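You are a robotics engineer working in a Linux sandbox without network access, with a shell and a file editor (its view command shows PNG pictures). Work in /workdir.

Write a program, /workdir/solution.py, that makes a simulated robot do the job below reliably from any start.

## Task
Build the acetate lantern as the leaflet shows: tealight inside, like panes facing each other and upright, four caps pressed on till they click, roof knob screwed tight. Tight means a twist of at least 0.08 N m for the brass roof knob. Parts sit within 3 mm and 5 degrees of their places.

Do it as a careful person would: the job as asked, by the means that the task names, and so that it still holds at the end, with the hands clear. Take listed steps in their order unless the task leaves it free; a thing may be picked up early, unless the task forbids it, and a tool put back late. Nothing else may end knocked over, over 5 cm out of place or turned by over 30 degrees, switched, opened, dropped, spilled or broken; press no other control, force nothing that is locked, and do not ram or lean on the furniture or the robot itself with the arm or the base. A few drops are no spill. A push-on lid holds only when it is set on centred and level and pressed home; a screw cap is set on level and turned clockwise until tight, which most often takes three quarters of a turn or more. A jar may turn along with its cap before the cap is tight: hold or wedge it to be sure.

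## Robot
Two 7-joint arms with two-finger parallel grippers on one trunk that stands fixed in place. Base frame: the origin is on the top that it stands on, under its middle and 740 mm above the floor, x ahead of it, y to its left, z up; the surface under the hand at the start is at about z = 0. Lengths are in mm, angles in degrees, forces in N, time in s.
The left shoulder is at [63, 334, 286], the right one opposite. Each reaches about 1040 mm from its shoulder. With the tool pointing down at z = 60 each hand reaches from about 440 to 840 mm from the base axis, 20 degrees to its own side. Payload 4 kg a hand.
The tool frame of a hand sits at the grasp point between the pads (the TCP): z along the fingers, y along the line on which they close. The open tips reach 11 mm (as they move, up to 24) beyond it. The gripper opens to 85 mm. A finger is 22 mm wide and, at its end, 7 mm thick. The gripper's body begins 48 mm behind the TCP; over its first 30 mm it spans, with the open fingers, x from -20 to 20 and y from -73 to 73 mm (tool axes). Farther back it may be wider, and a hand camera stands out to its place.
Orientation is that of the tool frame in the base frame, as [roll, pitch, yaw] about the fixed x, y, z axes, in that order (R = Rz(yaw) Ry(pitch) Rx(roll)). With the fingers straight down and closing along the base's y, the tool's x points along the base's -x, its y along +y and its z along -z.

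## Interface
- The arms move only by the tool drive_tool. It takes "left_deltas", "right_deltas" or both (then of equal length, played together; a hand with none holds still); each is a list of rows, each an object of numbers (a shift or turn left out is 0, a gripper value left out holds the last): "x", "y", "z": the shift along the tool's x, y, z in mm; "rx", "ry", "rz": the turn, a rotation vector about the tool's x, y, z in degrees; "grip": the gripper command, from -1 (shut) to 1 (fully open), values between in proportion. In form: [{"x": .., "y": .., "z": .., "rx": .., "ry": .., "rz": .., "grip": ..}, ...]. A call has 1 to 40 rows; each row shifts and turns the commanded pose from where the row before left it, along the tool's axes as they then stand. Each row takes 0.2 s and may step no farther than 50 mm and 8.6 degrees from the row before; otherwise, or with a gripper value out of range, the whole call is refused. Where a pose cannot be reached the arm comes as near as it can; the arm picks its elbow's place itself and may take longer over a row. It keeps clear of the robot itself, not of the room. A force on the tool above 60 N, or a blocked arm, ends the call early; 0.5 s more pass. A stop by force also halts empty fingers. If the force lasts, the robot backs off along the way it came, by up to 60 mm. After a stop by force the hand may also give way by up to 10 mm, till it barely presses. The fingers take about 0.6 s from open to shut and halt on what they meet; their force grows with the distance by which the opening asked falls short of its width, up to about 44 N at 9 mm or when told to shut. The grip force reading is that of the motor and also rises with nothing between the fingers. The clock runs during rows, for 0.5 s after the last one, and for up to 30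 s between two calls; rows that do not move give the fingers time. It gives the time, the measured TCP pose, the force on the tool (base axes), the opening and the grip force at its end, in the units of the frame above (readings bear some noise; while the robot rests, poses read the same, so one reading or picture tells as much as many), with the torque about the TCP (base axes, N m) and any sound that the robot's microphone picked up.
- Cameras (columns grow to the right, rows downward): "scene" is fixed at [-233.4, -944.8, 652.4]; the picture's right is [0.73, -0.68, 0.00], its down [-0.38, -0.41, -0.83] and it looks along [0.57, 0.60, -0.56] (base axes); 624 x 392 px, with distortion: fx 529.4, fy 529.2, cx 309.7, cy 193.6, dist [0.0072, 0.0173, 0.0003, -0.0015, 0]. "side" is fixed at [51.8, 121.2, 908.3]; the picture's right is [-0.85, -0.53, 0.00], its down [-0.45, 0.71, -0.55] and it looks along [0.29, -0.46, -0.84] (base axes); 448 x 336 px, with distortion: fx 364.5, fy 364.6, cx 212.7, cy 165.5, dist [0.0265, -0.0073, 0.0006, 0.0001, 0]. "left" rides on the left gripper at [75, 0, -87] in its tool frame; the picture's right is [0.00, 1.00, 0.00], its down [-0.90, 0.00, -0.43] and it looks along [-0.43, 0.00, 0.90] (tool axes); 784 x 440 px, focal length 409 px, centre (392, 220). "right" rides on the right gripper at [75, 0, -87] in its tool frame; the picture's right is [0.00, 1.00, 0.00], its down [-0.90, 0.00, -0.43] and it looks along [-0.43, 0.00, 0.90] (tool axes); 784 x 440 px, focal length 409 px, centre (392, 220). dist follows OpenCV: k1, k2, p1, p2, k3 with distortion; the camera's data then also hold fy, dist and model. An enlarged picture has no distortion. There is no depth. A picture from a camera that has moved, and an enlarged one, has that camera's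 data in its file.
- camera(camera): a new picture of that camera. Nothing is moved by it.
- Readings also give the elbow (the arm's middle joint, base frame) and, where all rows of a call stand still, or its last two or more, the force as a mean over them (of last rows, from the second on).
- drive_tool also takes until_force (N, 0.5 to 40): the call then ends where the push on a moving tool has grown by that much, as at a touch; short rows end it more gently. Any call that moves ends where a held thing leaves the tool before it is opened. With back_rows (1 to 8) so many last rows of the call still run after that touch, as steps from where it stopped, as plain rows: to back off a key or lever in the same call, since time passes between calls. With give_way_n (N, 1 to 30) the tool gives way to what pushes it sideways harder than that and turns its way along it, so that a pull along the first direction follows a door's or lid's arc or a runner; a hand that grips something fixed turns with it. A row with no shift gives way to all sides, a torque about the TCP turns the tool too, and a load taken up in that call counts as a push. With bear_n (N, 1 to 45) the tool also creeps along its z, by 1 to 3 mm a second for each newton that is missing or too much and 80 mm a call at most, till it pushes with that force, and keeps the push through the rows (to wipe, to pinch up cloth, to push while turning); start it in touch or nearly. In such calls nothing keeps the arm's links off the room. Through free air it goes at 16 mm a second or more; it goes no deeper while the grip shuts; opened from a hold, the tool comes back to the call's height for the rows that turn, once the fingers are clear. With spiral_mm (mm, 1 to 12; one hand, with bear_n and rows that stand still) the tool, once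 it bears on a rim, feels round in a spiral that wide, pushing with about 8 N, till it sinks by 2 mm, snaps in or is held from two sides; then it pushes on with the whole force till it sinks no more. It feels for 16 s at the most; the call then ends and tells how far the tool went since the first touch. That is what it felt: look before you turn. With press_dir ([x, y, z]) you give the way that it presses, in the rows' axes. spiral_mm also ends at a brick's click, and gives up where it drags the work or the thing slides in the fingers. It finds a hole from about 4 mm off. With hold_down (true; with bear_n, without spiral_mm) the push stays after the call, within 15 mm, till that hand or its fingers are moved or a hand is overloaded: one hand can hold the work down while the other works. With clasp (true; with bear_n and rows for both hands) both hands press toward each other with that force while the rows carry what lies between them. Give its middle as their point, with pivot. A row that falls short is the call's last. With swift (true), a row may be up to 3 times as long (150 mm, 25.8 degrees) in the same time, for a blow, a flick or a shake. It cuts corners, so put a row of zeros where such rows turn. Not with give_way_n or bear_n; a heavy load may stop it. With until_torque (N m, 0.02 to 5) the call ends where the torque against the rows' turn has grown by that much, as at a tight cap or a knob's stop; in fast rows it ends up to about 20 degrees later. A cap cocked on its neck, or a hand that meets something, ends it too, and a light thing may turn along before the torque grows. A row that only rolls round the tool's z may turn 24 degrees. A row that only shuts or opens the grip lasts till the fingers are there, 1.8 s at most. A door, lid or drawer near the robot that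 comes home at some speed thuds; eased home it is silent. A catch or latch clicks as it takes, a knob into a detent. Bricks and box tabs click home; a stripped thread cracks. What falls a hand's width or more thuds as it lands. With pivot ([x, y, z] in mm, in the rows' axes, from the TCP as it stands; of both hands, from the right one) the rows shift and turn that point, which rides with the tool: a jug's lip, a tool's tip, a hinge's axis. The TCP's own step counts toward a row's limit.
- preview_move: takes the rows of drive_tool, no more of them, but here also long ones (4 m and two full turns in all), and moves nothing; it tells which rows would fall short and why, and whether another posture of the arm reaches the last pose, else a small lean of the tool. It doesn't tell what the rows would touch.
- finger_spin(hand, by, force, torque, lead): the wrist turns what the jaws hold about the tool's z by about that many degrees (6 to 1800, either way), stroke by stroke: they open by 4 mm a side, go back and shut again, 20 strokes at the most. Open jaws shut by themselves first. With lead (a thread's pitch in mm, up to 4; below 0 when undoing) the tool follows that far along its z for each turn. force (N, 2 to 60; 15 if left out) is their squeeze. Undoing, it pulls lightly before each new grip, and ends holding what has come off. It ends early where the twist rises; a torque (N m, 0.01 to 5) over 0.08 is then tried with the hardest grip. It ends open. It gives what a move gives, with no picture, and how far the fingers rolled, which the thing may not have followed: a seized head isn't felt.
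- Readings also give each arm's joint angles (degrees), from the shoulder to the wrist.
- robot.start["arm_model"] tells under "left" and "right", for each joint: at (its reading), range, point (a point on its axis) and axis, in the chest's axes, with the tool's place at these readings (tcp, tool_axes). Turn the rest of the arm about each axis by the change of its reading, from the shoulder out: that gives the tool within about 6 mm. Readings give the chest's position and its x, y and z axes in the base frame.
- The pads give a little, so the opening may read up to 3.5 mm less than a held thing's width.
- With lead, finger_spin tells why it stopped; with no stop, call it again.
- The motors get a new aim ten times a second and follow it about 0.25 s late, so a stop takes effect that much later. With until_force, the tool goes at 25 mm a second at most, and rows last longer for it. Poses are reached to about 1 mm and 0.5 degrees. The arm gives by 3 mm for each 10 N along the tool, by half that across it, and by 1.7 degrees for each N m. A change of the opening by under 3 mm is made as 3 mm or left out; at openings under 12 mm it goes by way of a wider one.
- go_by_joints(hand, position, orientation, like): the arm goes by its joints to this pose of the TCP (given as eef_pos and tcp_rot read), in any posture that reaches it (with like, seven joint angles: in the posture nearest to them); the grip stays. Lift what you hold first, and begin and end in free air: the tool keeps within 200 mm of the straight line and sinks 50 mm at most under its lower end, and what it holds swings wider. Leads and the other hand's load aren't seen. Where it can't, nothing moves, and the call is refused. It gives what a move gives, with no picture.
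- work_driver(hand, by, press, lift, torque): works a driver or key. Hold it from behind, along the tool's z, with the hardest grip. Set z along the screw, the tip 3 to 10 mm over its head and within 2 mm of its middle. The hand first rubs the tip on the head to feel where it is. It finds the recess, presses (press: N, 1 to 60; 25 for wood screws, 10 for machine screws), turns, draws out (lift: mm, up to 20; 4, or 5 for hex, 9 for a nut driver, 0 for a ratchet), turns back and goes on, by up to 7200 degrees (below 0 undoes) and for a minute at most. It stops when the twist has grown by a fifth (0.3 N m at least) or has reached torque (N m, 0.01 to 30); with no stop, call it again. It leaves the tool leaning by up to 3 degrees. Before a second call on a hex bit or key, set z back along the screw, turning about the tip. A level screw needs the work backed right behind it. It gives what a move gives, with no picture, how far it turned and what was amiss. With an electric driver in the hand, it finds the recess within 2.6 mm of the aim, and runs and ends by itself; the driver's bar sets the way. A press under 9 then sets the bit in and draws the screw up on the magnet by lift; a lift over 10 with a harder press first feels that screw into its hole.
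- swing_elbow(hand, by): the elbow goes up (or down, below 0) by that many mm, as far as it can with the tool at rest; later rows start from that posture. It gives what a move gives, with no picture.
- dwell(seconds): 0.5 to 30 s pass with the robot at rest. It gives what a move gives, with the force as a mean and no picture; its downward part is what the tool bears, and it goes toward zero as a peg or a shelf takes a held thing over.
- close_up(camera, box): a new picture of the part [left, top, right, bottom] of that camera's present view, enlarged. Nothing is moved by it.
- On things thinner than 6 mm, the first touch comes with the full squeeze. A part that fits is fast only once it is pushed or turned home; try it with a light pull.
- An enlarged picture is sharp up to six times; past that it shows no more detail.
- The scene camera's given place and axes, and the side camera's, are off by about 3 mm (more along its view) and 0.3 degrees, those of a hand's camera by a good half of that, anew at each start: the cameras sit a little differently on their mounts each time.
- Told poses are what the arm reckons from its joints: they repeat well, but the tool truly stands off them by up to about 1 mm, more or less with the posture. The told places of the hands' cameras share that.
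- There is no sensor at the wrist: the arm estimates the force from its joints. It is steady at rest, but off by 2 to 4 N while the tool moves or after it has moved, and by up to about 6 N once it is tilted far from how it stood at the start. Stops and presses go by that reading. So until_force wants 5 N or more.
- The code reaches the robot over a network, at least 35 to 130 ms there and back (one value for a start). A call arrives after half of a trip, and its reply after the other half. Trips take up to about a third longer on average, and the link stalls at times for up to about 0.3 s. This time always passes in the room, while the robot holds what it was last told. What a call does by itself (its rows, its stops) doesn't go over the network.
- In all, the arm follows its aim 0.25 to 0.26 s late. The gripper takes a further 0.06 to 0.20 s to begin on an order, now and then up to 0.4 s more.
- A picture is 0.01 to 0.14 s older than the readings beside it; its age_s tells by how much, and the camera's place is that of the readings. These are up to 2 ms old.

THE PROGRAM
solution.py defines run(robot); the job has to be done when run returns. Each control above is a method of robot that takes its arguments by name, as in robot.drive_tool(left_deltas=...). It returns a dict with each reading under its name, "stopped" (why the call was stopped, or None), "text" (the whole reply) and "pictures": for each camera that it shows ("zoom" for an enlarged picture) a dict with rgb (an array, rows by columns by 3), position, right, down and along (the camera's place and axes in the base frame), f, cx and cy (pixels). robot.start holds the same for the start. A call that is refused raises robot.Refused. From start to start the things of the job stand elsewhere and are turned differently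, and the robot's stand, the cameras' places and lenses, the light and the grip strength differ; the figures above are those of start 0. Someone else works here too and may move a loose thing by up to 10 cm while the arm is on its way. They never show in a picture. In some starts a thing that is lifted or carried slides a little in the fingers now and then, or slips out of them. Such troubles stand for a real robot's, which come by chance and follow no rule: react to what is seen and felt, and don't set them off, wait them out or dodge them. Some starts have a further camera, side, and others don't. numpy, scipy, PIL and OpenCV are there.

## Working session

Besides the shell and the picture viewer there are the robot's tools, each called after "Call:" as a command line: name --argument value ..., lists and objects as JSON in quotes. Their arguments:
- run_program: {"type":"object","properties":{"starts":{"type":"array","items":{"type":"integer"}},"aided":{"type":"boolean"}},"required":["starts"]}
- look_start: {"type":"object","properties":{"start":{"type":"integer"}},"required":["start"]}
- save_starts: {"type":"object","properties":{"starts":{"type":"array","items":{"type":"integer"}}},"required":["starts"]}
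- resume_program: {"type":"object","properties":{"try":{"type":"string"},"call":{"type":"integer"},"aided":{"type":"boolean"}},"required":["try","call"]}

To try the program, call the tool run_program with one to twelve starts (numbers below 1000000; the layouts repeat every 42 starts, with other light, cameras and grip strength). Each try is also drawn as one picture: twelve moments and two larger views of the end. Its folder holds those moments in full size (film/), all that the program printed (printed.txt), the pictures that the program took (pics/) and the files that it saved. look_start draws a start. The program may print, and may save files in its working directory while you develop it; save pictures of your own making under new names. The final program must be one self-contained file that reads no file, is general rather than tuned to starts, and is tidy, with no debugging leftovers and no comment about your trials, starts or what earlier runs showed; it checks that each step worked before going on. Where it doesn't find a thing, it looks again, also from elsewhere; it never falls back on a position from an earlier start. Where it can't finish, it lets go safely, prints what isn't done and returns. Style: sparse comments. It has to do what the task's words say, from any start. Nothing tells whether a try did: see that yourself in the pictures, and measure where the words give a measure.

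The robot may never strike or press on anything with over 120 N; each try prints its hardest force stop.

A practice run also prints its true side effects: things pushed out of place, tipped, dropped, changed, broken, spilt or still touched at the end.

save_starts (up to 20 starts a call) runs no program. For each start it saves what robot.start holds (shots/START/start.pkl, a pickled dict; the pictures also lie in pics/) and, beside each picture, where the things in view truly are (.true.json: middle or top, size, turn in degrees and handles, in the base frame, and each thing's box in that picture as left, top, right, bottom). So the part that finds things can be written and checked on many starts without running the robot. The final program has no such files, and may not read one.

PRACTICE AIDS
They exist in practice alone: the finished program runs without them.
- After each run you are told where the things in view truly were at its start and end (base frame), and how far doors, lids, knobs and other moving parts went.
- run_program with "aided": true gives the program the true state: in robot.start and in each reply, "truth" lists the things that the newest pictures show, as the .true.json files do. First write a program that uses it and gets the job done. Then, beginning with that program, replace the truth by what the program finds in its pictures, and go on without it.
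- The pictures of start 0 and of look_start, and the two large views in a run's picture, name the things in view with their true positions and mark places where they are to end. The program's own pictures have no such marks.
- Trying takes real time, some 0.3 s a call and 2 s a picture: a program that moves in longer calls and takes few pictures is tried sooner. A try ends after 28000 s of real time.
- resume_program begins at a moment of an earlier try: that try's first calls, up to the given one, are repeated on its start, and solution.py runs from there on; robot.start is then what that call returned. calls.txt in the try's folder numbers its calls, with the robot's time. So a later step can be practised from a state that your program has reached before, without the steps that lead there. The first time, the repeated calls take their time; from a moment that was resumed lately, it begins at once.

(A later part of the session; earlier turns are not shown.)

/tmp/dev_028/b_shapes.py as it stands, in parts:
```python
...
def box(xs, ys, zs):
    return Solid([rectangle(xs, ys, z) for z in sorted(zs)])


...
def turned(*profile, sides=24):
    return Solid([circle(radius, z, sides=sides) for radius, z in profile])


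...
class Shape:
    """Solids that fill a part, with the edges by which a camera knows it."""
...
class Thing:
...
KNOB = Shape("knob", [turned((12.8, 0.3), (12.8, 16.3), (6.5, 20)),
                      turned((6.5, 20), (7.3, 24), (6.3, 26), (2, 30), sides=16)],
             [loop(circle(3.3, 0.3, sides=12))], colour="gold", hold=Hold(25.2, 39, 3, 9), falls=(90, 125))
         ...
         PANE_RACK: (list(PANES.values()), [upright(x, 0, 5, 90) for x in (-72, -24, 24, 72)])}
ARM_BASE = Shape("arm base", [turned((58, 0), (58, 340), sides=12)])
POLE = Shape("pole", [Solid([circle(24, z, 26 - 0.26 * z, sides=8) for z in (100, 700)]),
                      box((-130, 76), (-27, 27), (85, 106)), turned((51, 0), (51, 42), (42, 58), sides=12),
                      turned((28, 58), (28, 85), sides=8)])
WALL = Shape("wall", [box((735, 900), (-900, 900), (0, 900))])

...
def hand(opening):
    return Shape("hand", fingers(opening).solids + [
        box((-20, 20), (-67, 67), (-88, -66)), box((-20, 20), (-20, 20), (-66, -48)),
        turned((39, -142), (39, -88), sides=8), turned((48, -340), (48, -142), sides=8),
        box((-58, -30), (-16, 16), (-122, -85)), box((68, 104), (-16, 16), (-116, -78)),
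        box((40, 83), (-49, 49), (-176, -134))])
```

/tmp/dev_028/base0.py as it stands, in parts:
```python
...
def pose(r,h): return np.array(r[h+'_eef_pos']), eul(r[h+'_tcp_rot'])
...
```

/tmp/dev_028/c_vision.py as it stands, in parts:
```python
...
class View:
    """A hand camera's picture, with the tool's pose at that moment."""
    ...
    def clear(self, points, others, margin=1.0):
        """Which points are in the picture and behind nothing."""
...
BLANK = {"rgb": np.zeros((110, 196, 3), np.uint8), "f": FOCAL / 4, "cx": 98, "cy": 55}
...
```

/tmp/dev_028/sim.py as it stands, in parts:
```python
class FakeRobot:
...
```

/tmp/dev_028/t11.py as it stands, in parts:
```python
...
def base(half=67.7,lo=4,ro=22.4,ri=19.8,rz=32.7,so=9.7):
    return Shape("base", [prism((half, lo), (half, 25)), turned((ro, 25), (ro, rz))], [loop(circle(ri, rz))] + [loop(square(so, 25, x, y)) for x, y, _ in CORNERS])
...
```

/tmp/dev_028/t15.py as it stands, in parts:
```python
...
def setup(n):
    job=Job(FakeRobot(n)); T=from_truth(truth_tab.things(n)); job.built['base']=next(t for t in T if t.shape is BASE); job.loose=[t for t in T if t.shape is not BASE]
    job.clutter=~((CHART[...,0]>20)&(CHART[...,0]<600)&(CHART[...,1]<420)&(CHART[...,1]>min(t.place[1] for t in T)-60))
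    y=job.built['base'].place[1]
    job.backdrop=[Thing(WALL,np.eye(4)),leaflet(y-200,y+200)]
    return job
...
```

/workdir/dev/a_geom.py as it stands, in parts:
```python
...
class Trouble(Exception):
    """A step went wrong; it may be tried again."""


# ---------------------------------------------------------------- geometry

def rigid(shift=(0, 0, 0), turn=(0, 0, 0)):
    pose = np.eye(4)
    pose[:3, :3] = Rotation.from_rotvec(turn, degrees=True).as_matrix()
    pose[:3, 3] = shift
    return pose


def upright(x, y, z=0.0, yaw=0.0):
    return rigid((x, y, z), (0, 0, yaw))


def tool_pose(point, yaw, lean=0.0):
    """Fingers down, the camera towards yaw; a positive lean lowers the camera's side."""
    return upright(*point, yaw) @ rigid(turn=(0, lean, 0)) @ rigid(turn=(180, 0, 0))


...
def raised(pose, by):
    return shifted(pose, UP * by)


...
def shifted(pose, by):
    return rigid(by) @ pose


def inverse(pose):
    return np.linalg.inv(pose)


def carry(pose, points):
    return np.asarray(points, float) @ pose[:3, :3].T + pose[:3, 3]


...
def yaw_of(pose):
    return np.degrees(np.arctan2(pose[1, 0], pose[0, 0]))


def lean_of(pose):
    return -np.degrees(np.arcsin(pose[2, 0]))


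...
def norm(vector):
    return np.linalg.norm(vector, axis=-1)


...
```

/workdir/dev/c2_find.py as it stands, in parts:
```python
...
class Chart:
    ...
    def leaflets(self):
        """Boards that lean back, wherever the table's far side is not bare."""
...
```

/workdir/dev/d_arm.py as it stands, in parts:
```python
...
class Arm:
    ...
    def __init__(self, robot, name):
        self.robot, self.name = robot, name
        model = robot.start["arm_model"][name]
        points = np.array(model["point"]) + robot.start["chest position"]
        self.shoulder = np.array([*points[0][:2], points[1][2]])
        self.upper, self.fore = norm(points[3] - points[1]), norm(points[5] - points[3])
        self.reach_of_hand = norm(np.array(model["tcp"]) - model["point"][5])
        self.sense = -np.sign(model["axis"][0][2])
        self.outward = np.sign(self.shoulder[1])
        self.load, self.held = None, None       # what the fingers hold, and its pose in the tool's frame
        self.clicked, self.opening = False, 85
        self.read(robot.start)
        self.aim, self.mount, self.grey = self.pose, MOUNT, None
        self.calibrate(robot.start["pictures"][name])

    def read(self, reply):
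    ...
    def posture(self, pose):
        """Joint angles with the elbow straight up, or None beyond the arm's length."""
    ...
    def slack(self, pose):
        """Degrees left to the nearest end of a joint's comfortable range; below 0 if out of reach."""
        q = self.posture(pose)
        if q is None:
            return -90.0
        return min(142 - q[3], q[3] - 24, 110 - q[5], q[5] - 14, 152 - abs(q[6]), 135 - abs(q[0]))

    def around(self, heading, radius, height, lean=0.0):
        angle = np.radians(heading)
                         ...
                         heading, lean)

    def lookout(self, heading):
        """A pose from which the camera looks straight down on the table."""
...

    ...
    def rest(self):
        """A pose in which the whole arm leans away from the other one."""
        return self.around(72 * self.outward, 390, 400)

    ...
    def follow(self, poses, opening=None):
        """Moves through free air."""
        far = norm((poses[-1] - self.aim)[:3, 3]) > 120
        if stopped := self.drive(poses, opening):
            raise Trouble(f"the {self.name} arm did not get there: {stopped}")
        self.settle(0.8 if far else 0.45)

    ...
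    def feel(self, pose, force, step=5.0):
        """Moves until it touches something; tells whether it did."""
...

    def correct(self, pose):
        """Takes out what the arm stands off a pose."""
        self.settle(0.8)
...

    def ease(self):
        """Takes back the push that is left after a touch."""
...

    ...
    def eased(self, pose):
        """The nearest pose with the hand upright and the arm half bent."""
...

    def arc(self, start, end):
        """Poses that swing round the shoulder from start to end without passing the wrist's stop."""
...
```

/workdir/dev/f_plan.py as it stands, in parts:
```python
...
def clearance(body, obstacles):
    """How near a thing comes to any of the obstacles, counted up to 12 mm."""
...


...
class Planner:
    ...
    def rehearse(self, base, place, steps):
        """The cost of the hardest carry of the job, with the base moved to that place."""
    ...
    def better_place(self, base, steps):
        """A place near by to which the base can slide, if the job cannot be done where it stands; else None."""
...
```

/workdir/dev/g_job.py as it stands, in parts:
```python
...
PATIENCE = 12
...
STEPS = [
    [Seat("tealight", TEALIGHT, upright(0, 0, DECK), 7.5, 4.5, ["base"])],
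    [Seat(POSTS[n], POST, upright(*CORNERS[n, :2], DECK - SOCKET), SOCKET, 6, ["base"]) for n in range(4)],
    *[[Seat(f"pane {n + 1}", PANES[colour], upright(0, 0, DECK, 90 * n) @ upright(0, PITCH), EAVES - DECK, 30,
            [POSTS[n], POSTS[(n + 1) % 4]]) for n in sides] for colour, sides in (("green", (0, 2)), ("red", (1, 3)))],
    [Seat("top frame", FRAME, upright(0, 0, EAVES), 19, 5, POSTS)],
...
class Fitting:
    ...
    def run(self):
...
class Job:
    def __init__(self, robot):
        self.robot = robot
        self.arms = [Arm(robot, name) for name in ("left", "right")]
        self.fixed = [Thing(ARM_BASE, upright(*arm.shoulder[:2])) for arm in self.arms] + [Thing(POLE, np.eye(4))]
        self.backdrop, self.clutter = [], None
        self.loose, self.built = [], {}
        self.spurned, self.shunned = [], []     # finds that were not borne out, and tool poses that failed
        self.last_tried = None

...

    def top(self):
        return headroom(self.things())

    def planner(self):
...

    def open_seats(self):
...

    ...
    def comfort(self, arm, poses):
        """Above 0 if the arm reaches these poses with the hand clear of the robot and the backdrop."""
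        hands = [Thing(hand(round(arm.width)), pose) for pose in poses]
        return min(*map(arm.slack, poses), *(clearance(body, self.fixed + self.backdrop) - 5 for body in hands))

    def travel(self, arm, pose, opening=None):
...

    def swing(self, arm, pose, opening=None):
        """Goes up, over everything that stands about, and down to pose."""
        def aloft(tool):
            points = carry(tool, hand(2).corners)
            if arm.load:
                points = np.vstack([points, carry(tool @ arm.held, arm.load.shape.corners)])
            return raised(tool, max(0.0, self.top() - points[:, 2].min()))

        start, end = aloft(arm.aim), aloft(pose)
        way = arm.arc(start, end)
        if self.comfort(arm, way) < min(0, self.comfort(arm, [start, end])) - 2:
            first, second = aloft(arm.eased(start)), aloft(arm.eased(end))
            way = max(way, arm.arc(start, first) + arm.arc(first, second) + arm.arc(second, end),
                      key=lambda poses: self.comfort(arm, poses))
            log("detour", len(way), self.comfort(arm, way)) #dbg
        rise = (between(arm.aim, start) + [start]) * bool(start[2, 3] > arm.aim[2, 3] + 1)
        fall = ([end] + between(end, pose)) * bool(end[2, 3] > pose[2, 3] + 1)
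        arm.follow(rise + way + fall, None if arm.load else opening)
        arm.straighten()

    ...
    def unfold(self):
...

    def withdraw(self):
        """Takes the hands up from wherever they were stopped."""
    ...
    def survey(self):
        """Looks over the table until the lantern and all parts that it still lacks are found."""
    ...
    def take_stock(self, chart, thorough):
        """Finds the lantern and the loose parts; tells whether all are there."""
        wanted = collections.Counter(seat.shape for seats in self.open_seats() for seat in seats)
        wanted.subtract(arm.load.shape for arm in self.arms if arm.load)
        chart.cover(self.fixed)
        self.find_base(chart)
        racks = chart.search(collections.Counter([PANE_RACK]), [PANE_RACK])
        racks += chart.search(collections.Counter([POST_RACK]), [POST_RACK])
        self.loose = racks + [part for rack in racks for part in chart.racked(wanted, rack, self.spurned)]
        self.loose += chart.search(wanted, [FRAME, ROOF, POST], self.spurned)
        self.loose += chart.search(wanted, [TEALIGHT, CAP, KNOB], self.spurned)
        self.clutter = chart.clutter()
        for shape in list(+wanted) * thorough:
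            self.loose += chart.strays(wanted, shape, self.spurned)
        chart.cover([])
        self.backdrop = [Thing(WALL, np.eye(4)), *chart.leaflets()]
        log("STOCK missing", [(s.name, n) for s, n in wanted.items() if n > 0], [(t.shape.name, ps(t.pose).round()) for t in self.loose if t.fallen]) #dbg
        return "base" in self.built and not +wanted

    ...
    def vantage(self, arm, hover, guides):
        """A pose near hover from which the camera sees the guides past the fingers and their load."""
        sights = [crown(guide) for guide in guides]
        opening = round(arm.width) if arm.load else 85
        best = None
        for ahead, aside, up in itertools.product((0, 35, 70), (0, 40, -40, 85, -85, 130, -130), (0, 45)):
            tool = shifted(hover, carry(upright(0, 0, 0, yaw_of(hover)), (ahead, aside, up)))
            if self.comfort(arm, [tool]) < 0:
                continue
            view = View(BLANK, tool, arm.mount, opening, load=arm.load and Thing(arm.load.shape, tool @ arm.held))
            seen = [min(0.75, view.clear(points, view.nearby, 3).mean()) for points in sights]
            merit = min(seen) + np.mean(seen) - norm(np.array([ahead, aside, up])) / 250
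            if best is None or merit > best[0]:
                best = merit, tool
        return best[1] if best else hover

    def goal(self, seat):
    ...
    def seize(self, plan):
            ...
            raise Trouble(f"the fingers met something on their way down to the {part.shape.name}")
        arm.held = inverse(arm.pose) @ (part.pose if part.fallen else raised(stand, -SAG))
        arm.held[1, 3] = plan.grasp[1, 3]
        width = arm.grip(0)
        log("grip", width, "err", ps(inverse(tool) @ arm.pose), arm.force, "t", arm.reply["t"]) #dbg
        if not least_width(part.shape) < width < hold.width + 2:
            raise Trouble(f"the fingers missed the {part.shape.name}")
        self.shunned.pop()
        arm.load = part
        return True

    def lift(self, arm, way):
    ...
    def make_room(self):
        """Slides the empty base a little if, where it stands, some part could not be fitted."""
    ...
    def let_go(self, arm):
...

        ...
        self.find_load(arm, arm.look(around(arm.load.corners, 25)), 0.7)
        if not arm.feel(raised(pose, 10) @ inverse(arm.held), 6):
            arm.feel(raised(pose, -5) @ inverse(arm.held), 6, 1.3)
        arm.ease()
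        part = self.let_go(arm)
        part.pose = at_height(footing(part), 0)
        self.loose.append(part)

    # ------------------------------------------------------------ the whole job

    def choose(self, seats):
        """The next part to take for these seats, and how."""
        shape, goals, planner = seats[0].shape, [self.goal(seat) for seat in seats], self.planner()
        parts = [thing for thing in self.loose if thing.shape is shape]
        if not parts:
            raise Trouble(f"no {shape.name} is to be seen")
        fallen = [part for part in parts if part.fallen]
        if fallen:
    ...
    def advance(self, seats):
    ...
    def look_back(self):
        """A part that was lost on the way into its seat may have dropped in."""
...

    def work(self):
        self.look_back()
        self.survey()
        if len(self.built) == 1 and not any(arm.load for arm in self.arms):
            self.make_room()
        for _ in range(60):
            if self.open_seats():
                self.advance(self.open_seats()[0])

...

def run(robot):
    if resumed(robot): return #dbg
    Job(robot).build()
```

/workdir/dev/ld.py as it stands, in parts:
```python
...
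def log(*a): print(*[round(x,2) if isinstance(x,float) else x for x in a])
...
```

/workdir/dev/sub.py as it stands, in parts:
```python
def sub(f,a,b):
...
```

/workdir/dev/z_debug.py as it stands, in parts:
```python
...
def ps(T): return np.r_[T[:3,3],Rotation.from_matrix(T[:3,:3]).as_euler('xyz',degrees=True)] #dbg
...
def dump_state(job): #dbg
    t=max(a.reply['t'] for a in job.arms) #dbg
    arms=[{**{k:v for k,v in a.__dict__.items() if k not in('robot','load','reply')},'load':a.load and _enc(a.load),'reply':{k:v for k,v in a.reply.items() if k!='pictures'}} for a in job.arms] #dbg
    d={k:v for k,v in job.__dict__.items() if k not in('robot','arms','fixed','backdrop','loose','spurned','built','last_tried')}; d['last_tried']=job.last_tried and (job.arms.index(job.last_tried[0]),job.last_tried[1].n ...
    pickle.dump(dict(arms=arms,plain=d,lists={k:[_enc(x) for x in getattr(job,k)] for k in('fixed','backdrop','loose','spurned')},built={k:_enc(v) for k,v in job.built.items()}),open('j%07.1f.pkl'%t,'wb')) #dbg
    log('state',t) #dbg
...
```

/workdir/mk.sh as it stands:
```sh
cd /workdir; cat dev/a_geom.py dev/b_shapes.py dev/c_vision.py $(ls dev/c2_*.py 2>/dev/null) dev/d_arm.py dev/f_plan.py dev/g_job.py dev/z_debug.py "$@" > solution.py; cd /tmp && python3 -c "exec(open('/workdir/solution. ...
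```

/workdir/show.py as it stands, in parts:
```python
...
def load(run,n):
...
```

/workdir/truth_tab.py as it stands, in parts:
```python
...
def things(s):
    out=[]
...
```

```bash
cd /workdir; python3 - <<'E'
import json,glob,numpy as np
for s in range(42):
    T={}
    for f in glob.glob(f'shots/{s}/pics/*.true.json'):
        d=json.load(open(f))
        for t in (d if isinstance(d,list) else d.get('things',d)):
            T[t['name']]=t
    if s==0: print(list(T), T[list(T)[0]])
    g=lambda t:t.get('middle') or t.get('top')
    ys=[g(t)[1] for n,t in T.items()]
    print(s,[(n[:14],[round(v) for v in g(t)]) for n,t in T.items() if 'leaf' in n or 'base' in n], round(min(ys)), round(max(ys)))
E
cat dev/sim.py; cat dev/t17.py; cat dev/t15.py
```

```text
['lantern base', 'lantern post', 'battery tealight', 'green lantern pane', 'red lantern pane', 'lantern top frame', 'copper lantern roof', 'gold post cap'] {'name': 'lantern base', 'centre': [311.0, -371.0, 17.0], 'size': [136.0, 136.0, 33.0], 'yaw': -95.0, 'tilt': 0, 'foot_top_z': [0.0, 33.0], 'box': [0, 0, 88, 136]}
class FakeRobot:
    def __init__(s,n): s.start=pickle.load(open(f'shots/{n}/start.pkl','rb'))
KIND={'lantern base':BASE,'lantern post':POST,'battery tealight':TEALIGHT,'green lantern pane':PANES['green'],'red lantern pane':PANES['red'],'lantern top frame':FRAME,'copper lantern roof':ROOF,'gold post cap':CAP,'brass roof knob':KNOB}
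def from_truth(T):
    out=[Thing(KIND[t['name']],upright(*t['centre'][:2],t['foot_top_z'][0],t['yaw'])) for t in T if t['name'] in KIND]
    for rack,names in((POST_RACK,('post',)),(PANE_RACK,('green pane','red pane'))):
        P=np.array([t.place for t in out if t.shape.name in names])
        if len(P)==4:
            u=np.linalg.svd(P-P.mean(0))[2][0]; out.append(Thing(rack,upright(*P.mean(0)[:2],0,np.degrees(np.arctan2(u[1],u[0])))))
    return out
for f in 'a_geom b_shapes c_vision c2_find d_arm f_plan g_job'.split(): exec(open(f'/workdir/dev/{f}.py').read())
import os; os.chdir('/tmp'); exec(open('/workdir/dev/z_debug.py').read())
import sys
job=load_state('/workdir/runs/031_start6/j00653.6.pkl',None)
for a in job.arms:
    print(a.name,ps(a.aim),a.joints,a.parked,a.posture(a.aim),a.slack(a.aim))
a=job.arms[1]
start=a.aim; end=a.lookout(-60)
print(ps(start),ps(end))
try: print(len(a.arc(start,end)))
except Trouble as e: print(e)
# offline planning of whole jobs from the truth
for f in 'a_geom b_shapes c_vision c2_find d_arm f_plan g_job dbg sim'.split(): exec(open(f'/workdir/dev/{f}.py').read())
sys.path.append("."); import truth_tab, time
def log(*a): pass
def setup(n):
    job=Job(FakeRobot(n)); T=from_truth(truth_tab.things(n)); job.built['base']=next(t for t in T if t.shape is BASE); job.loose=[t for t in T if t.shape is not BASE]
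    job.clutter=~((CHART[...,0]>20)&(CHART[...,0]<600)&(CHART[...,1]<420)&(CHART[...,1]>min(t.place[1] for t in T)-60))
    y=job.built['base'].place[1]
    job.backdrop=[Thing(WALL,np.eye(4)),leaflet(y-200,y+200)]
    return job
if __name__=='__main__':
  for n in map(int,sys.argv[1:]):
    job=setup(n); out=[]; t0=time.time()
    while job.open_seats():
        seats=job.open_seats()[0]; shape=seats[0].shape
        parts=[t for t in job.loose if t.shape is shape]
        if not parts: break
        goals=[job.goal(s) for s in seats]; P=job.planner(); plan=P.pairing(parts,goals)
        if plan is None:
            if os.environ.get('WHY'):
                print(n,shape.name,'base',ps(job.built['base'].pose)[[0,1,5]].round(),'parts',[ps(p.pose)[[0,1,5]].round() for p in parts],'goals',[g[:2,3].round() for g in goals])
                for arm in job.arms:
                    for nm,poses in [('src',levelled(p.pose)) for p in parts]+[('tgt',g) for g in goals]:
                        print('  ',arm.name,nm,[l for l in LEANS+STEEP if P.stance(arm,parts[0],likenesses(shape,poses),grasp_pose(shape.hold,l,0),aslant=nm=='src')], 'slack',round(max(arm.slack(q@grasp_pose(shape.hold,l,0)) for q in likenesses(shape,poses) for l in LEANS)))
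            pl=P.staging(parts,goals)
            out.append(f'{shape.name}:'+('STAGE' if pl else 'NONE')+str(parts[0].place[:2].round())); part,j=(pl.part if pl else parts[0]),0
        else:
            part,j=plan.part,plan.goal; out.append(f'{plan.arm.name[0]}{lean_of(plan.grasp):.0f}/{plan.cost:.0f}')
        part.pose=goals[j]; job.loose.remove(part); job.built[seats[j].name]=part
    print(n,'%.0fs'%(time.time()-t0),' '.join(o for o in out if ':' in o or not os.environ.get('BRIEF')),flush=True)Traceback (most recent call last):
  File "<stdin>", line 10, in <module>
TypeError: 'NoneType' object is not subscriptable
```

```bash
cd /workdir; cat truth_tab.py; python3 - <<'E'
import truth_tab,json,numpy as np
for s in range(42):
    T=truth_tab.things(s)
    ys=[t['centre'][1] for t in T]; xs=[t['centre'][0] for t in T]
    print(s,[(t['name'][:14],t['centre'][:2]) for t in T if 'leaf' in t['name'] or 'base' in t['name']], min(ys), max(ys),min(xs),max(xs))
E
```

```text
import json,glob,sys
def things(s):
    out=[]
    for f in sorted(glob.glob(f'shots/{s}/pics/*.true.json')):
        for t in json.load(open(f))['things']:
            k=(t['name'],tuple(t.get('centre',[])))
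            if k not in [(o['name'],tuple(o.get('centre',[]))) for o in out]: out.append(t)
    return out
if __name__=='__main__':
  for s in sys.argv[1:]:
    print('--',s)
    for t in sorted(things(s),key=lambda t:t['name']):
        print('  ',t['name'],t['centre'],t['size'],t['yaw'],t['tilt'],{k:v for k,v in t.items() if k not in('name','centre','size','yaw','tilt','box','foot_top_z')})
0 [('lantern base', [311.0, -371.0])] -653.0 1.0 177.0 480.0
1 [('lantern base', [274.0, 7.0])] -391.0 306.0 173.0 506.0
2 [('lantern base', [222.0, 88.0])] -170.0 383.0 80.0 488.0
3 [('lantern base', [132.0, 53.0])] -324.0 244.0 132.0 482.0
4 [('lantern base', [248.0, 4.0])] -358.0 304.0 123.0 512.0
5 [('lantern base', [179.0, -14.0])] -330.0 201.0 159.0 467.0
6 [('lantern base', [187.0, 68.0])] -218.0 399.0 101.0 515.0
7 [('lantern base', [303.0, -340.0])] -704.0 -26.0 137.0 465.0
8 [('lantern base', [239.0, -410.0])] -784.0 -75.0 57.0 505.0
9 [('lantern base', [296.0, -5.0])] -237.0 320.0 55.0 497.0
10 [('lantern base', [232.0, -10.0])] -293.0 253.0 72.0 554.0
11 [('lantern base', [276.0, -406.0])] -777.0 -153.0 167.0 533.0
12 [('lantern base', [284.0, 8.0])] -245.0 315.0 80.0 455.0
13 [('lantern base', [218.0, -57.0])] -442.0 169.0 54.0 417.0
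14 [('lantern base', [270.0, -381.0])] -718.0 -160.0 79.0 460.0
15 [('lantern base', [321.0, -7.0])] -355.0 327.0 132.0 481.0
16 [('lantern base', [296.0, -8.0])] -275.0 154.0 80.0 460.0
17 [('lantern base', [239.0, -400.0])] -759.0 -85.0 94.0 451.0
18 [('lantern base', [266.0, -403.0])] -737.0 -89.0 143.0 504.0
19 [('lantern base', [200.0, 2.0])] -304.0 263.0 124.0 379.0
20 [('lantern base', [246.0, -404.0])] -738.0 -130.0 160.0 488.0
21 [('lantern base', [297.0, -43.0])] -377.0 294.0 114.0 497.0
22 [('lantern base', [173.0, 17.0])] -333.0 302.0 139.0 457.0
23 [('lantern base', [262.0, 51.0])] -266.0 303.0 78.0 411.0
24 [('lantern base', [293.0, -414.0])] -764.0 -70.0 149.0 455.0
25 [('lantern base', [292.0, -22.0])] -333.0 220.0 73.0 509.0
26 [('lantern base', [240.0, -382.0])] -776.0 -40.0 122.0 494.0
27 [('lantern base', [278.0, -4.0])] -303.0 285.0 224.0 553.0
28 [('lantern base', [217.0, 57.0])] -264.0 386.0 3.0 491.0
29 [('lantern base', [204.0, 49.0])] -256.0 352.0 133.0 495.0
30 [('lantern base', [253.0, -347.0])] -672.0 -61.0 182.0 550.0
31 [('lantern base', [305.0, -415.0])] -760.0 -78.0 168.0 477.0
32 [('lantern base', [309.0, -402.0])] -758.0 -124.0 114.0 470.0
33 [('lantern base', [229.0, -418.0])] -709.0 -79.0 113.0 510.0
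34 [('lantern base', [305.0, -8.0])] -355.0 303.0 189.0 542.0
35 [('lantern base', [244.0, 6.0])] -351.0 330.0 94.0 485.0
36 [('lantern base', [185.0, 0.0])] -320.0 293.0 140.0 497.0
37 [('lantern base', [269.0, -385.0])] -668.0 -158.0 75.0 541.0
38 [('lantern base', [292.0, -412.0])] -749.0 -75.0 149.0 470.0
39 [('lantern base', [310.0, -4.0])] -315.0 300.0 160.0 518.0
40 [('lantern base', [344.0, -85.0])] -363.0 247.0 14.0 374.0
41 [('lantern base', [184.0, -47.0])] -440.0 222.0 77.0 500.0
```

```bash
cd /workdir; for f in runs/0[23]*/log.txt; do if grep -q SLIP $f; then echo "$f: $(grep SLIP $f | cut -c1-90 | tr '\n' '|') $(grep END $f | cut -c1-50)"; fi; done; ls runs | sed 's/_start/ /' | awk '{a[$1]=a[$1]" "$2} END{for(k in a) print k, a[k]}' | sort | tail -12
```

```text
runs/023_start2/log.txt: SLIP tealight [222.73 86.69 154.01] t 86.20 width 0.00| 
runs/028_start16/log.txt: SLIP post [241.44 31.58 36.30] t 150.70 width 0.00| 
runs/028_start24/log.txt: SLIP tealight [267.00 -158.04 164.49] t 80.80 width 0.00|SLIP roof [369.10 -300.46 175.50] t 1006.70 width 0.00| 
runs/028_start9/log.txt: SLIP green pane [247.81 -2.60 152.19] t 365.10 width 0.00| 
runs/031_start17/log.txt: SLIP post [173.06 -379.24 49.64] t 268.10 width 0.00| END ['post 2', 'pane 1', 'pane 3', 'pane 2', 'pane
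runs/031_start3/log.txt: SLIP cap [411.97 -69.38 177.80] t 676.00 width 0.00| END ['knob']
runs/033_start64/log.txt: SLIP roof [280.15 301.46 177.10] t 757.80 width 0.00| END []
runs/033_start67/log.txt: SLIP cap [173.72 -196.67 171.20] t 559.60 width 0.00| END []
runs/034_start94/log.txt: SLIP top frame [427.78 8.93 20.12] t 472.40 width 0.00| END []
023  1 15 16 2
024  0 15 3 30
025  3
026  3
027  3
028  0 15 16 17 23 24 30 33 4 9
029  17
030  17
031  0 15 16 17 23 3 30 4 5 6 7 9
032  16
033  50 52 53 54 55 56 60 61 62 63 64 67
034  102 105 68 69 70 71 73 74 76 94 95 98
```

```bash
cd /workdir; cp -r dev bak/dev034; cat dev/sub.py; python3 - <<'E'
exec(open('dev/sub.py').read())
sub(B,'''ARM_BASE = Shape("arm base", [turned((58, 0), (58, 340), sides=12)])
''','''ARM_BASE = Shape("arm base", [turned((58, 0), (58, 340), sides=12)])
UPPER_ARM = Shape("upper arm", [turned((73, 240), (73, 720), sides=12)])     # with the room that the arms keep apart
''')
sub(B,'''WALL = Shape("wall", [box((735, 900), (-900, 900), (0, 900))])''','''WALLS = Shape("walls", [box((735, 900), (-900, 900), (0, 900)), box((-100, 900), (735, 900), (0, 900))])''')
sub(G,'''Thing(WALL, np.eye(4))''','''Thing(WALLS, np.eye(4))''')
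sub(D,'''        """A pose in which the whole arm leans away from the other one."""
        return self.around(72 * self.outward, 390, 400)''','''        """A pose with the upper arm upright and the forearm turned away from the other arm."""
        return self.around(46 * self.outward, 370, 400)''')
E
grep -n "self.fixed\|ARM_BASE" dev/*.py | grep -v "^dev/t"
```

```text
def sub(f,a,b):
    s=open(f).read(); assert s.count(a)==1,(f,a,s.count(a)); open(f,'w').write(s.replace(a,b))
A='dev/a_geom.py'; B='dev/b_shapes.py'; C='dev/c_vision.py'; C2='dev/c2_find.py'; D='dev/d_arm.py'; G='dev/g_job.py'; F='dev/f_plan.py'; Z='dev/z_debug.py'
dev/b_shapes.py:182:ARM_BASE = Shape("arm base", [turned((58, 0), (58, 340), sides=12)])
dev/f_plan.py:224:                room = min(apart(thing.pose, place) for thing in others if thing.shape in (ARM_BASE, POLE))
dev/g_job.py:162:        self.fixed = [Thing(ARM_BASE, upright(*arm.shoulder[:2])) for arm in self.arms] + [Thing(POLE, np.eye(4))]
dev/g_job.py:175:        return Planner(self.arms, self.fixed + self.backdrop + self.things(), self.clutter, self.shunned)
dev/g_job.py:185:        return min(*map(arm.slack, poses), *(clearance(body, self.fixed + self.backdrop) - 5 for body in hands))
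dev/g_job.py:262:        chart.cover(self.fixed)
```

```bash
cd /workdir; python3 - <<'E'
exec(open('dev/sub.py').read())
sub(G,'''        self.backdrop, self.clutter = [], None
''','''        self.bounds = [Thing(UPPER_ARM, upright(*arm.shoulder[:2])) for arm in self.arms] + [Thing(WALLS, np.eye(4))]
        self.leaflets, self.clutter = [], None
''')
sub(G,'''    def top(self):''','''    def barriers(self):
        return self.fixed + self.bounds + self.leaflets

    def top(self):''')
sub(G,'self.fixed + self.backdrop + self.things()','self.barriers() + self.things()')
sub(G,'clearance(body, self.fixed + self.backdrop)','clearance(body, self.barriers())')
sub(G,'clear of the robot and the backdrop','clear of the robot and the room')
sub(G,'self.backdrop = [Thing(WALLS, np.eye(4)), *chart.leaflets()]','self.leaflets = chart.leaflets()')
s=open(Z).read().replace("'backdrop'","'bounds','leaflets'"); open(Z,'w').write(s)
s=open('dev/t15.py').read().replace("job.backdrop=[Thing(WALL,np.eye(4)),leaflet","job.leaflets=[leaflet"); open('dev/t15.py','w').write(s)

sub(G,'''        for ahead, aside, up in itertools.product((0, 35, 70), (0, 40, -40, 85, -85, 130, -130), (0, 45)):
            tool = shifted(hover, carry(upright(0, 0, 0, yaw_of(hover)), (ahead, aside, up)))
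            if self.comfort(arm, [tool]) < 0:
                continue
            view = View(BLANK, tool, arm.mount, opening, load=arm.load and Thing(arm.load.shape, tool @ arm.held))
            seen = [min(0.75, view.clear(points, view.nearby, 3).mean()) for points in sights]
            merit = min(seen) + np.mean(seen) - norm(np.array([ahead, aside, up])) / 250
            if best is None or merit > best[0]:
                best = merit, tool
        return best[1] if best else hover
''','''        for tip, ahead, aside, up in itertools.product((0, 25), (0, 35, 70, 120), (0, 40, -40, 85, -85, 130, -130), (0, 45)):
            effort = norm(np.array([ahead, aside, up])) / 250 + tip / 60
            if best and best[0] > 1.5 - effort:
                continue
            tool = shifted(hover, carry(upright(0, 0, 0, yaw_of(hover)), (ahead, aside, up))) @ rigid(turn=(0, tip, 0))
            tool = self.aloft(arm, tool)
            view = View(BLANK, tool, arm.mount, opening, load=arm.load and Thing(arm.load.shape, tool @ arm.held))
            seen = [min(0.75, view.clear(points, view.nearby, 3).mean()) for points in sights]
            merit = min(seen) + np.mean(seen) - effort
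            if (best is None or merit > best[0]) and self.comfort(arm, [tool]) >= 0:
                best = merit, tool
        return best[1] if best else hover
''')
sub(G,'''    def swing(self, arm, pose, opening=None):
        """Goes up, over everything that stands about, and down to pose."""
        def aloft(tool):
            points = carry(tool, hand(2).corners)
            if arm.load:
                points = np.vstack([points, carry(tool @ arm.held, arm.load.shape.corners)])
            return raised(tool, max(0.0, self.top() - points[:, 2].min()))

        start, end = aloft(arm.aim), aloft(pose)
''','''    def aloft(self, arm, tool):
        """The pose, raised until the hand and its load pass over everything that stands about."""
        points = carry(tool, hand(2).corners)
        if arm.load:
            points = np.vstack([points, carry(tool @ arm.held, arm.load.shape.corners)])
        return raised(tool, max(0.0, self.top() - points[:, 2].min()))

    def swing(self, arm, pose, opening=None):
        """Goes up, round the shoulder and down to pose."""
        start, end = self.aloft(arm, arm.aim), self.aloft(arm, pose)
''')
sub(G,"first, second = aloft(arm.eased(start)), aloft(arm.eased(end))","first, second = self.aloft(arm, arm.eased(start)), self.aloft(arm, arm.eased(end))")
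E
python3 - <<'E'
exec(open('/workdir/dev/ld.py').read())
print(lean_of(tool_pose((0,0,0),0,30)@rigid(turn=(0,25,0))))
E
(BRIEF=1 python3 dev/t15.py $(seq 0 2 41) > /tmp/p0.txt 2>&1 &) ; BRIEF=1 timeout 560 python3 dev/t15.py $(seq 1 2 41) > /tmp/p1.txt 2>&1; cat /tmp/p0.txt /tmp/p1.txt | sort -n
```

```text
4.999999999999997
0 11s cap:STAGE[ 184. -334.]
1 15s 
2 12s 
3 15s post:NONE[387. 139.]
4 14s 
5 14s 
6 12s 
7 8s 
8 5s 
9 11s 
10 12s 
11 6s 
12 12s 
13 13s 
14 5s 
15 10s 
16 10s 
17 0s 
18 7s 
19 11s 
20 6s 
21 11s 
22 12s 
23 13s 
24 6s 
25 13s 
26 5s 
27 12s 
28 11s 
29 14s 
30 6s green pane:NONE[ 246. -530.]
31 6s 
32 6s 
33 6s green pane:NONE[ 311. -623.]
34 12s 
35 11s 
36 13s 
37 5s 
38 6s 
39 11s 
40 13s 
41 14s 
```

```bash
cd /workdir; diff bak/dev034/g_job.py dev/g_job.py | head -90; cat dev/t16.py; grep -l "slide base" runs/03*/log.txt; grep -h "slide base" runs/03*/log.txt | cut -c1-200
```

```text
163c163,164
<         self.backdrop, self.clutter = [], None
---
>         self.bounds = [Thing(UPPER_ARM, upright(*arm.shoulder[:2])) for arm in self.arms] + [Thing(WALLS, np.eye(4))]
>         self.leaflets, self.clutter = [], None
170a172,174
>     def barriers(self):
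>         return self.fixed + self.bounds + self.leaflets
> 
175c179
<         return Planner(self.arms, self.fixed + self.backdrop + self.things(), self.clutter, self.shunned)
---
>         return Planner(self.arms, self.barriers() + self.things(), self.clutter, self.shunned)
183c187
<         """Above 0 if the arm reaches these poses with the hand clear of the robot and the backdrop."""
---
>         """Above 0 if the arm reaches these poses with the hand clear of the robot and the room."""
185c189
<         return min(*map(arm.slack, poses), *(clearance(body, self.fixed + self.backdrop) - 5 for body in hands))
---
>         return min(*map(arm.slack, poses), *(clearance(body, self.barriers()) - 5 for body in hands))
193,199c197,202
<     def swing(self, arm, pose, opening=None):
<         """Goes up, over everything that stands about, and down to pose."""
<         def aloft(tool):
<             points = carry(tool, hand(2).corners)
<             if arm.load:
<                 points = np.vstack([points, carry(tool @ arm.held, arm.load.shape.corners)])
<             return raised(tool, max(0.0, self.top() - points[:, 2].min()))
---
>     def aloft(self, arm, tool):
>         """The pose, raised until the hand and its load pass over everything that stands about."""
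>         points = carry(tool, hand(2).corners)
>         if arm.load:
>             points = np.vstack([points, carry(tool @ arm.held, arm.load.shape.corners)])
>         return raised(tool, max(0.0, self.top() - points[:, 2].min()))
201c204,206
<         start, end = aloft(arm.aim), aloft(pose)
---
>     def swing(self, arm, pose, opening=None):
>         """Goes up, round the shoulder and down to pose."""
>         start, end = self.aloft(arm, arm.aim), self.aloft(arm, pose)
204c209
<             first, second = aloft(arm.eased(start)), aloft(arm.eased(end))
---
>             first, second = self.aloft(arm, arm.eased(start)), self.aloft(arm, arm.eased(end))
273c278
<         self.backdrop = [Thing(WALL, np.eye(4)), *chart.leaflets()]
---
>         self.leaflets = chart.leaflets()
440,442c445,447
<         for ahead, aside, up in itertools.product((0, 35, 70), (0, 40, -40, 85, -85, 130, -130), (0, 45)):
<             tool = shifted(hover, carry(upright(0, 0, 0, yaw_of(hover)), (ahead, aside, up)))
<             if self.comfort(arm, [tool]) < 0:
---
>         for tip, ahead, aside, up in itertools.product((0, 25), (0, 35, 70, 120), (0, 40, -40, 85, -85, 130, -130), (0, 45)):
>             effort = norm(np.array([ahead, aside, up])) / 250 + tip / 60
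>             if best and best[0] > 1.5 - effort:
443a449,450
>             tool = shifted(hover, carry(upright(0, 0, 0, yaw_of(hover)), (ahead, aside, up))) @ rigid(turn=(0, tip, 0))
>             tool = self.aloft(arm, tool)
446,447c453,454
<             merit = min(seen) + np.mean(seen) - norm(np.array([ahead, aside, up])) / 250
<             if best is None or merit > best[0]:
---
>             merit = min(seen) + np.mean(seen) - effort
>             if (best is None or merit > best[0]) and self.comfort(arm, [tool]) >= 0:
exec(open('/workdir/dev/t15.py').read().split("if __name__")[0])
def log(*a): print(*a)
for n in map(int,sys.argv[1:]):
    job=setup(n); t0=time.time(); P=job.planner(); b=job.built['base']; pl=P.better_place(b,STEPS[:-1]); print(n,ps(b.pose),pl is not None and ps(pl),pl is not None and P.carries([b],[pl]).get((0,0))[:2],time.time()-t0)
runs/031_start3/log.txt
runs/031_start30/log.txt
== slide base [132.44 52.32 0.00 0.00 -0.00 1.01] [177.44 52.32 0.00 0.00 -0.00 1.01] right 15
== slide base [253.10 -346.98 -0.00 -0.00 0.00 80.39] [292.07 -369.48 -0.00 -0.00 0.00 105.39] left -15
== slide base [204.73 -323.69 0.28 0.00 -0.00 -100.98] [243.70 -301.19 0.28 0.00 -0.00 -125.98] left -8
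```

```bash
cd /workdir; cat > /tmp/t.py <<'E'
__name__='x'
exec(open('/workdir/dev/t15.py').read())
for n in (3,30,33,26,10,21):
  for bounds in (True,False):
    job=setup(n)
    if not bounds: job.bounds=job.bounds[2:]
    P=job.planner(); base=job.built['base']; steps=[s for s in STEPS if s[0].shape is not KNOB]
    t0=time.time(); c=P.rehearse(base,base.pose,steps); pl=P.better_place(base,steps) if c==np.inf else None
    print(n,bounds,'cost',round(c,1),None if pl is None else (ps(inverse(base.pose)@pl)[[0,1,5]].round(), round(P.rehearse(base,pl,steps),1)),'%.0fs'%(time.time()-t0),flush=True)
E
timeout 570 python3 /tmp/t.py
```

```text
3 True cost inf (array([ -1., -45.,   0.]), np.float64(7.5)) 142s
3 False cost inf (array([ -1., -45.,   0.]), np.float64(7.5)) 138s
30 True cost inf (array([-15., -42.,  25.]), np.float64(12.2)) 77s
30 False cost inf (array([-15., -42.,  25.]), np.float64(12.2)) 75s
33 True cost inf (array([ 9., 44., 25.]), np.float64(11.0)) 61s
33 False cost inf (array([ 9., 44., 25.]), np.float64(11.0)) 60s
26 True cost 18.6 None 6s
26 False cost 18.6 None 6s
```

```bash
cd /workdir; python3 - <<'E'
exec(open('dev/sub.py').read())
sub(A,'''    """A step went wrong; it may be tried again."""
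''','''    """A step went wrong; it may be tried again."""


class Collision(Trouble):
    """A hand ran into something where the way seemed free."""
''')
sub(D,'''            raise Trouble(f"the {self.name} arm did not get there: {stopped}")
''','''            kind = Trouble if stopped == "out of reach" else Collision
            raise kind(f"the {self.name} arm did not get there ({stopped})")
''')
sub(D,'''        self.clicked, self.opening = False, 85
''','''        self.origin, self.setbacks = None, 0    # where the load was taken, and how often it has failed since
        self.clicked, self.opening = False, 85
''')
sub(G,'''        arm.load = part
        return True
''','''        arm.load, arm.origin, arm.setbacks = part, (arm.aim, way), 0
        return True
''')
sub(G,'''    # ------------------------------------------------------------ the whole job
''','''    def put_back(self, arm):
        """Returns the load to where it was taken."""
        tool, way = arm.origin
        self.travel(arm, shifted(tool, way * self.top()))
        if not arm.feel(shifted(tool, way * 25), 6):
            arm.correct(shifted(tool, way * 25))
            arm.feel(raised(tool, -3), 6, 1.3)
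        arm.ease()
        self.loose.append(self.let_go(arm))

    # ------------------------------------------------------------ the whole job
''')
s=open(G).read()
i=s.index('    def work(self):'); j=s.index('def run(robot):')
s=s[:i]+'''    def recover(self):
        """Frees the hands after a trouble; a load that has failed twice is put back, to be gripped anew."""
        self.withdraw()
        for arm in self.arms:
            arm.setbacks += 1
            if arm.load and arm.setbacks > 1:
                self.put_back(arm)
        self.look_back()

    def work(self):
        self.survey()
        if len(self.built) == 1 and not any(arm.load for arm in self.arms):
            self.make_room()
        for _ in range(60):
            if self.open_seats():
                self.advance(self.open_seats()[0])

    def finish(self):
        """Leaves both hands empty and clear, and tells how far the job got."""
        steps = [self.withdraw] * bool(self.open_seats())
        steps += [functools.partial(self.put_back, arm) for arm in self.arms if arm.load]
        for step in steps + [functools.partial(self.park, arm) for arm in self.arms]:
            with contextlib.suppress(Trouble, self.robot.Refused):
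                step()
        undone = [seat.name for seats in self.open_seats() for seat in seats]
        log("END", undone) #dbg
        print(f"Not done: {', '.join(undone)}." if undone else "The lantern is built.")

    def build(self):
        collisions = 0
        for attempt in range(PATIENCE):
            try:
                if attempt:
                    self.recover()
                else:
                    self.unfold()
                self.work()
                break
            except (Trouble, self.robot.Refused) as trouble:
                log("TROUBLE", trouble) #dbg
                dump_state(self) #dbg
                print(f"Trouble: {trouble}.")
                collisions += isinstance(trouble, Collision)
                if collisions > 1:
                    break
                if "to be seen" in str(trouble) or "is out of reach" in str(trouble) or attempt > 3: break #dbg
        self.finish()


'''+s[j:]
open(G,'w').write(s)
E
sh mk.sh; cat > /tmp/t.py <<'E'
exec(open('/workdir/dev/ld.py').read())
exec(open('/workdir/dev/sim.py').read())
job=Job(FakeRobot(11))
for a in job.arms:
    print(ps(a.rest), a.posture(a.rest), a.slack(a.rest), carry(a.rest,hand(85).corners)[:,1].max(), job.comfort(a,[a.rest]))
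    for h in (-85,-60,-40,-20,0,20,40,60): print(h, round(job.comfort(a,[a.lookout(h)]),1), round(job.comfort(a,a.arc(a.lookout(h),a.rest)),1), end=' | ')
    print()
E
python3 /tmp/t.py
```

```text
[317.02 596.06 400.   180.     0.    46.  ] [-46.     7.6    0.    81.21   0.    91.19  -0.  ] 18.812225132467972 689.7991897058998 7.0
-85 7.0 7.0 | -60 7.0 7.0 | -40 7.0 7.0 | -20 7.0 7.0 | 0 7.0 7.0 | 20 7.0 7.0 | 40 7.0 7.0 | 60 7.0 7.0 | 
[ 317.02 -596.26  400.    180.      0.    -46.  ] [46.    7.6   0.   81.23  0.   91.18  0.  ] 18.824870840834308 -530.1415629492122 7.0
-85 7.0 7.0 | -60 7.0 7.0 | -40 7.0 7.0 | -20 7.0 7.0 | 0 7.0 7.0 | 20 7.0 7.0 | 40 7.0 7.0 | 60 7.0 7.0 | 
```

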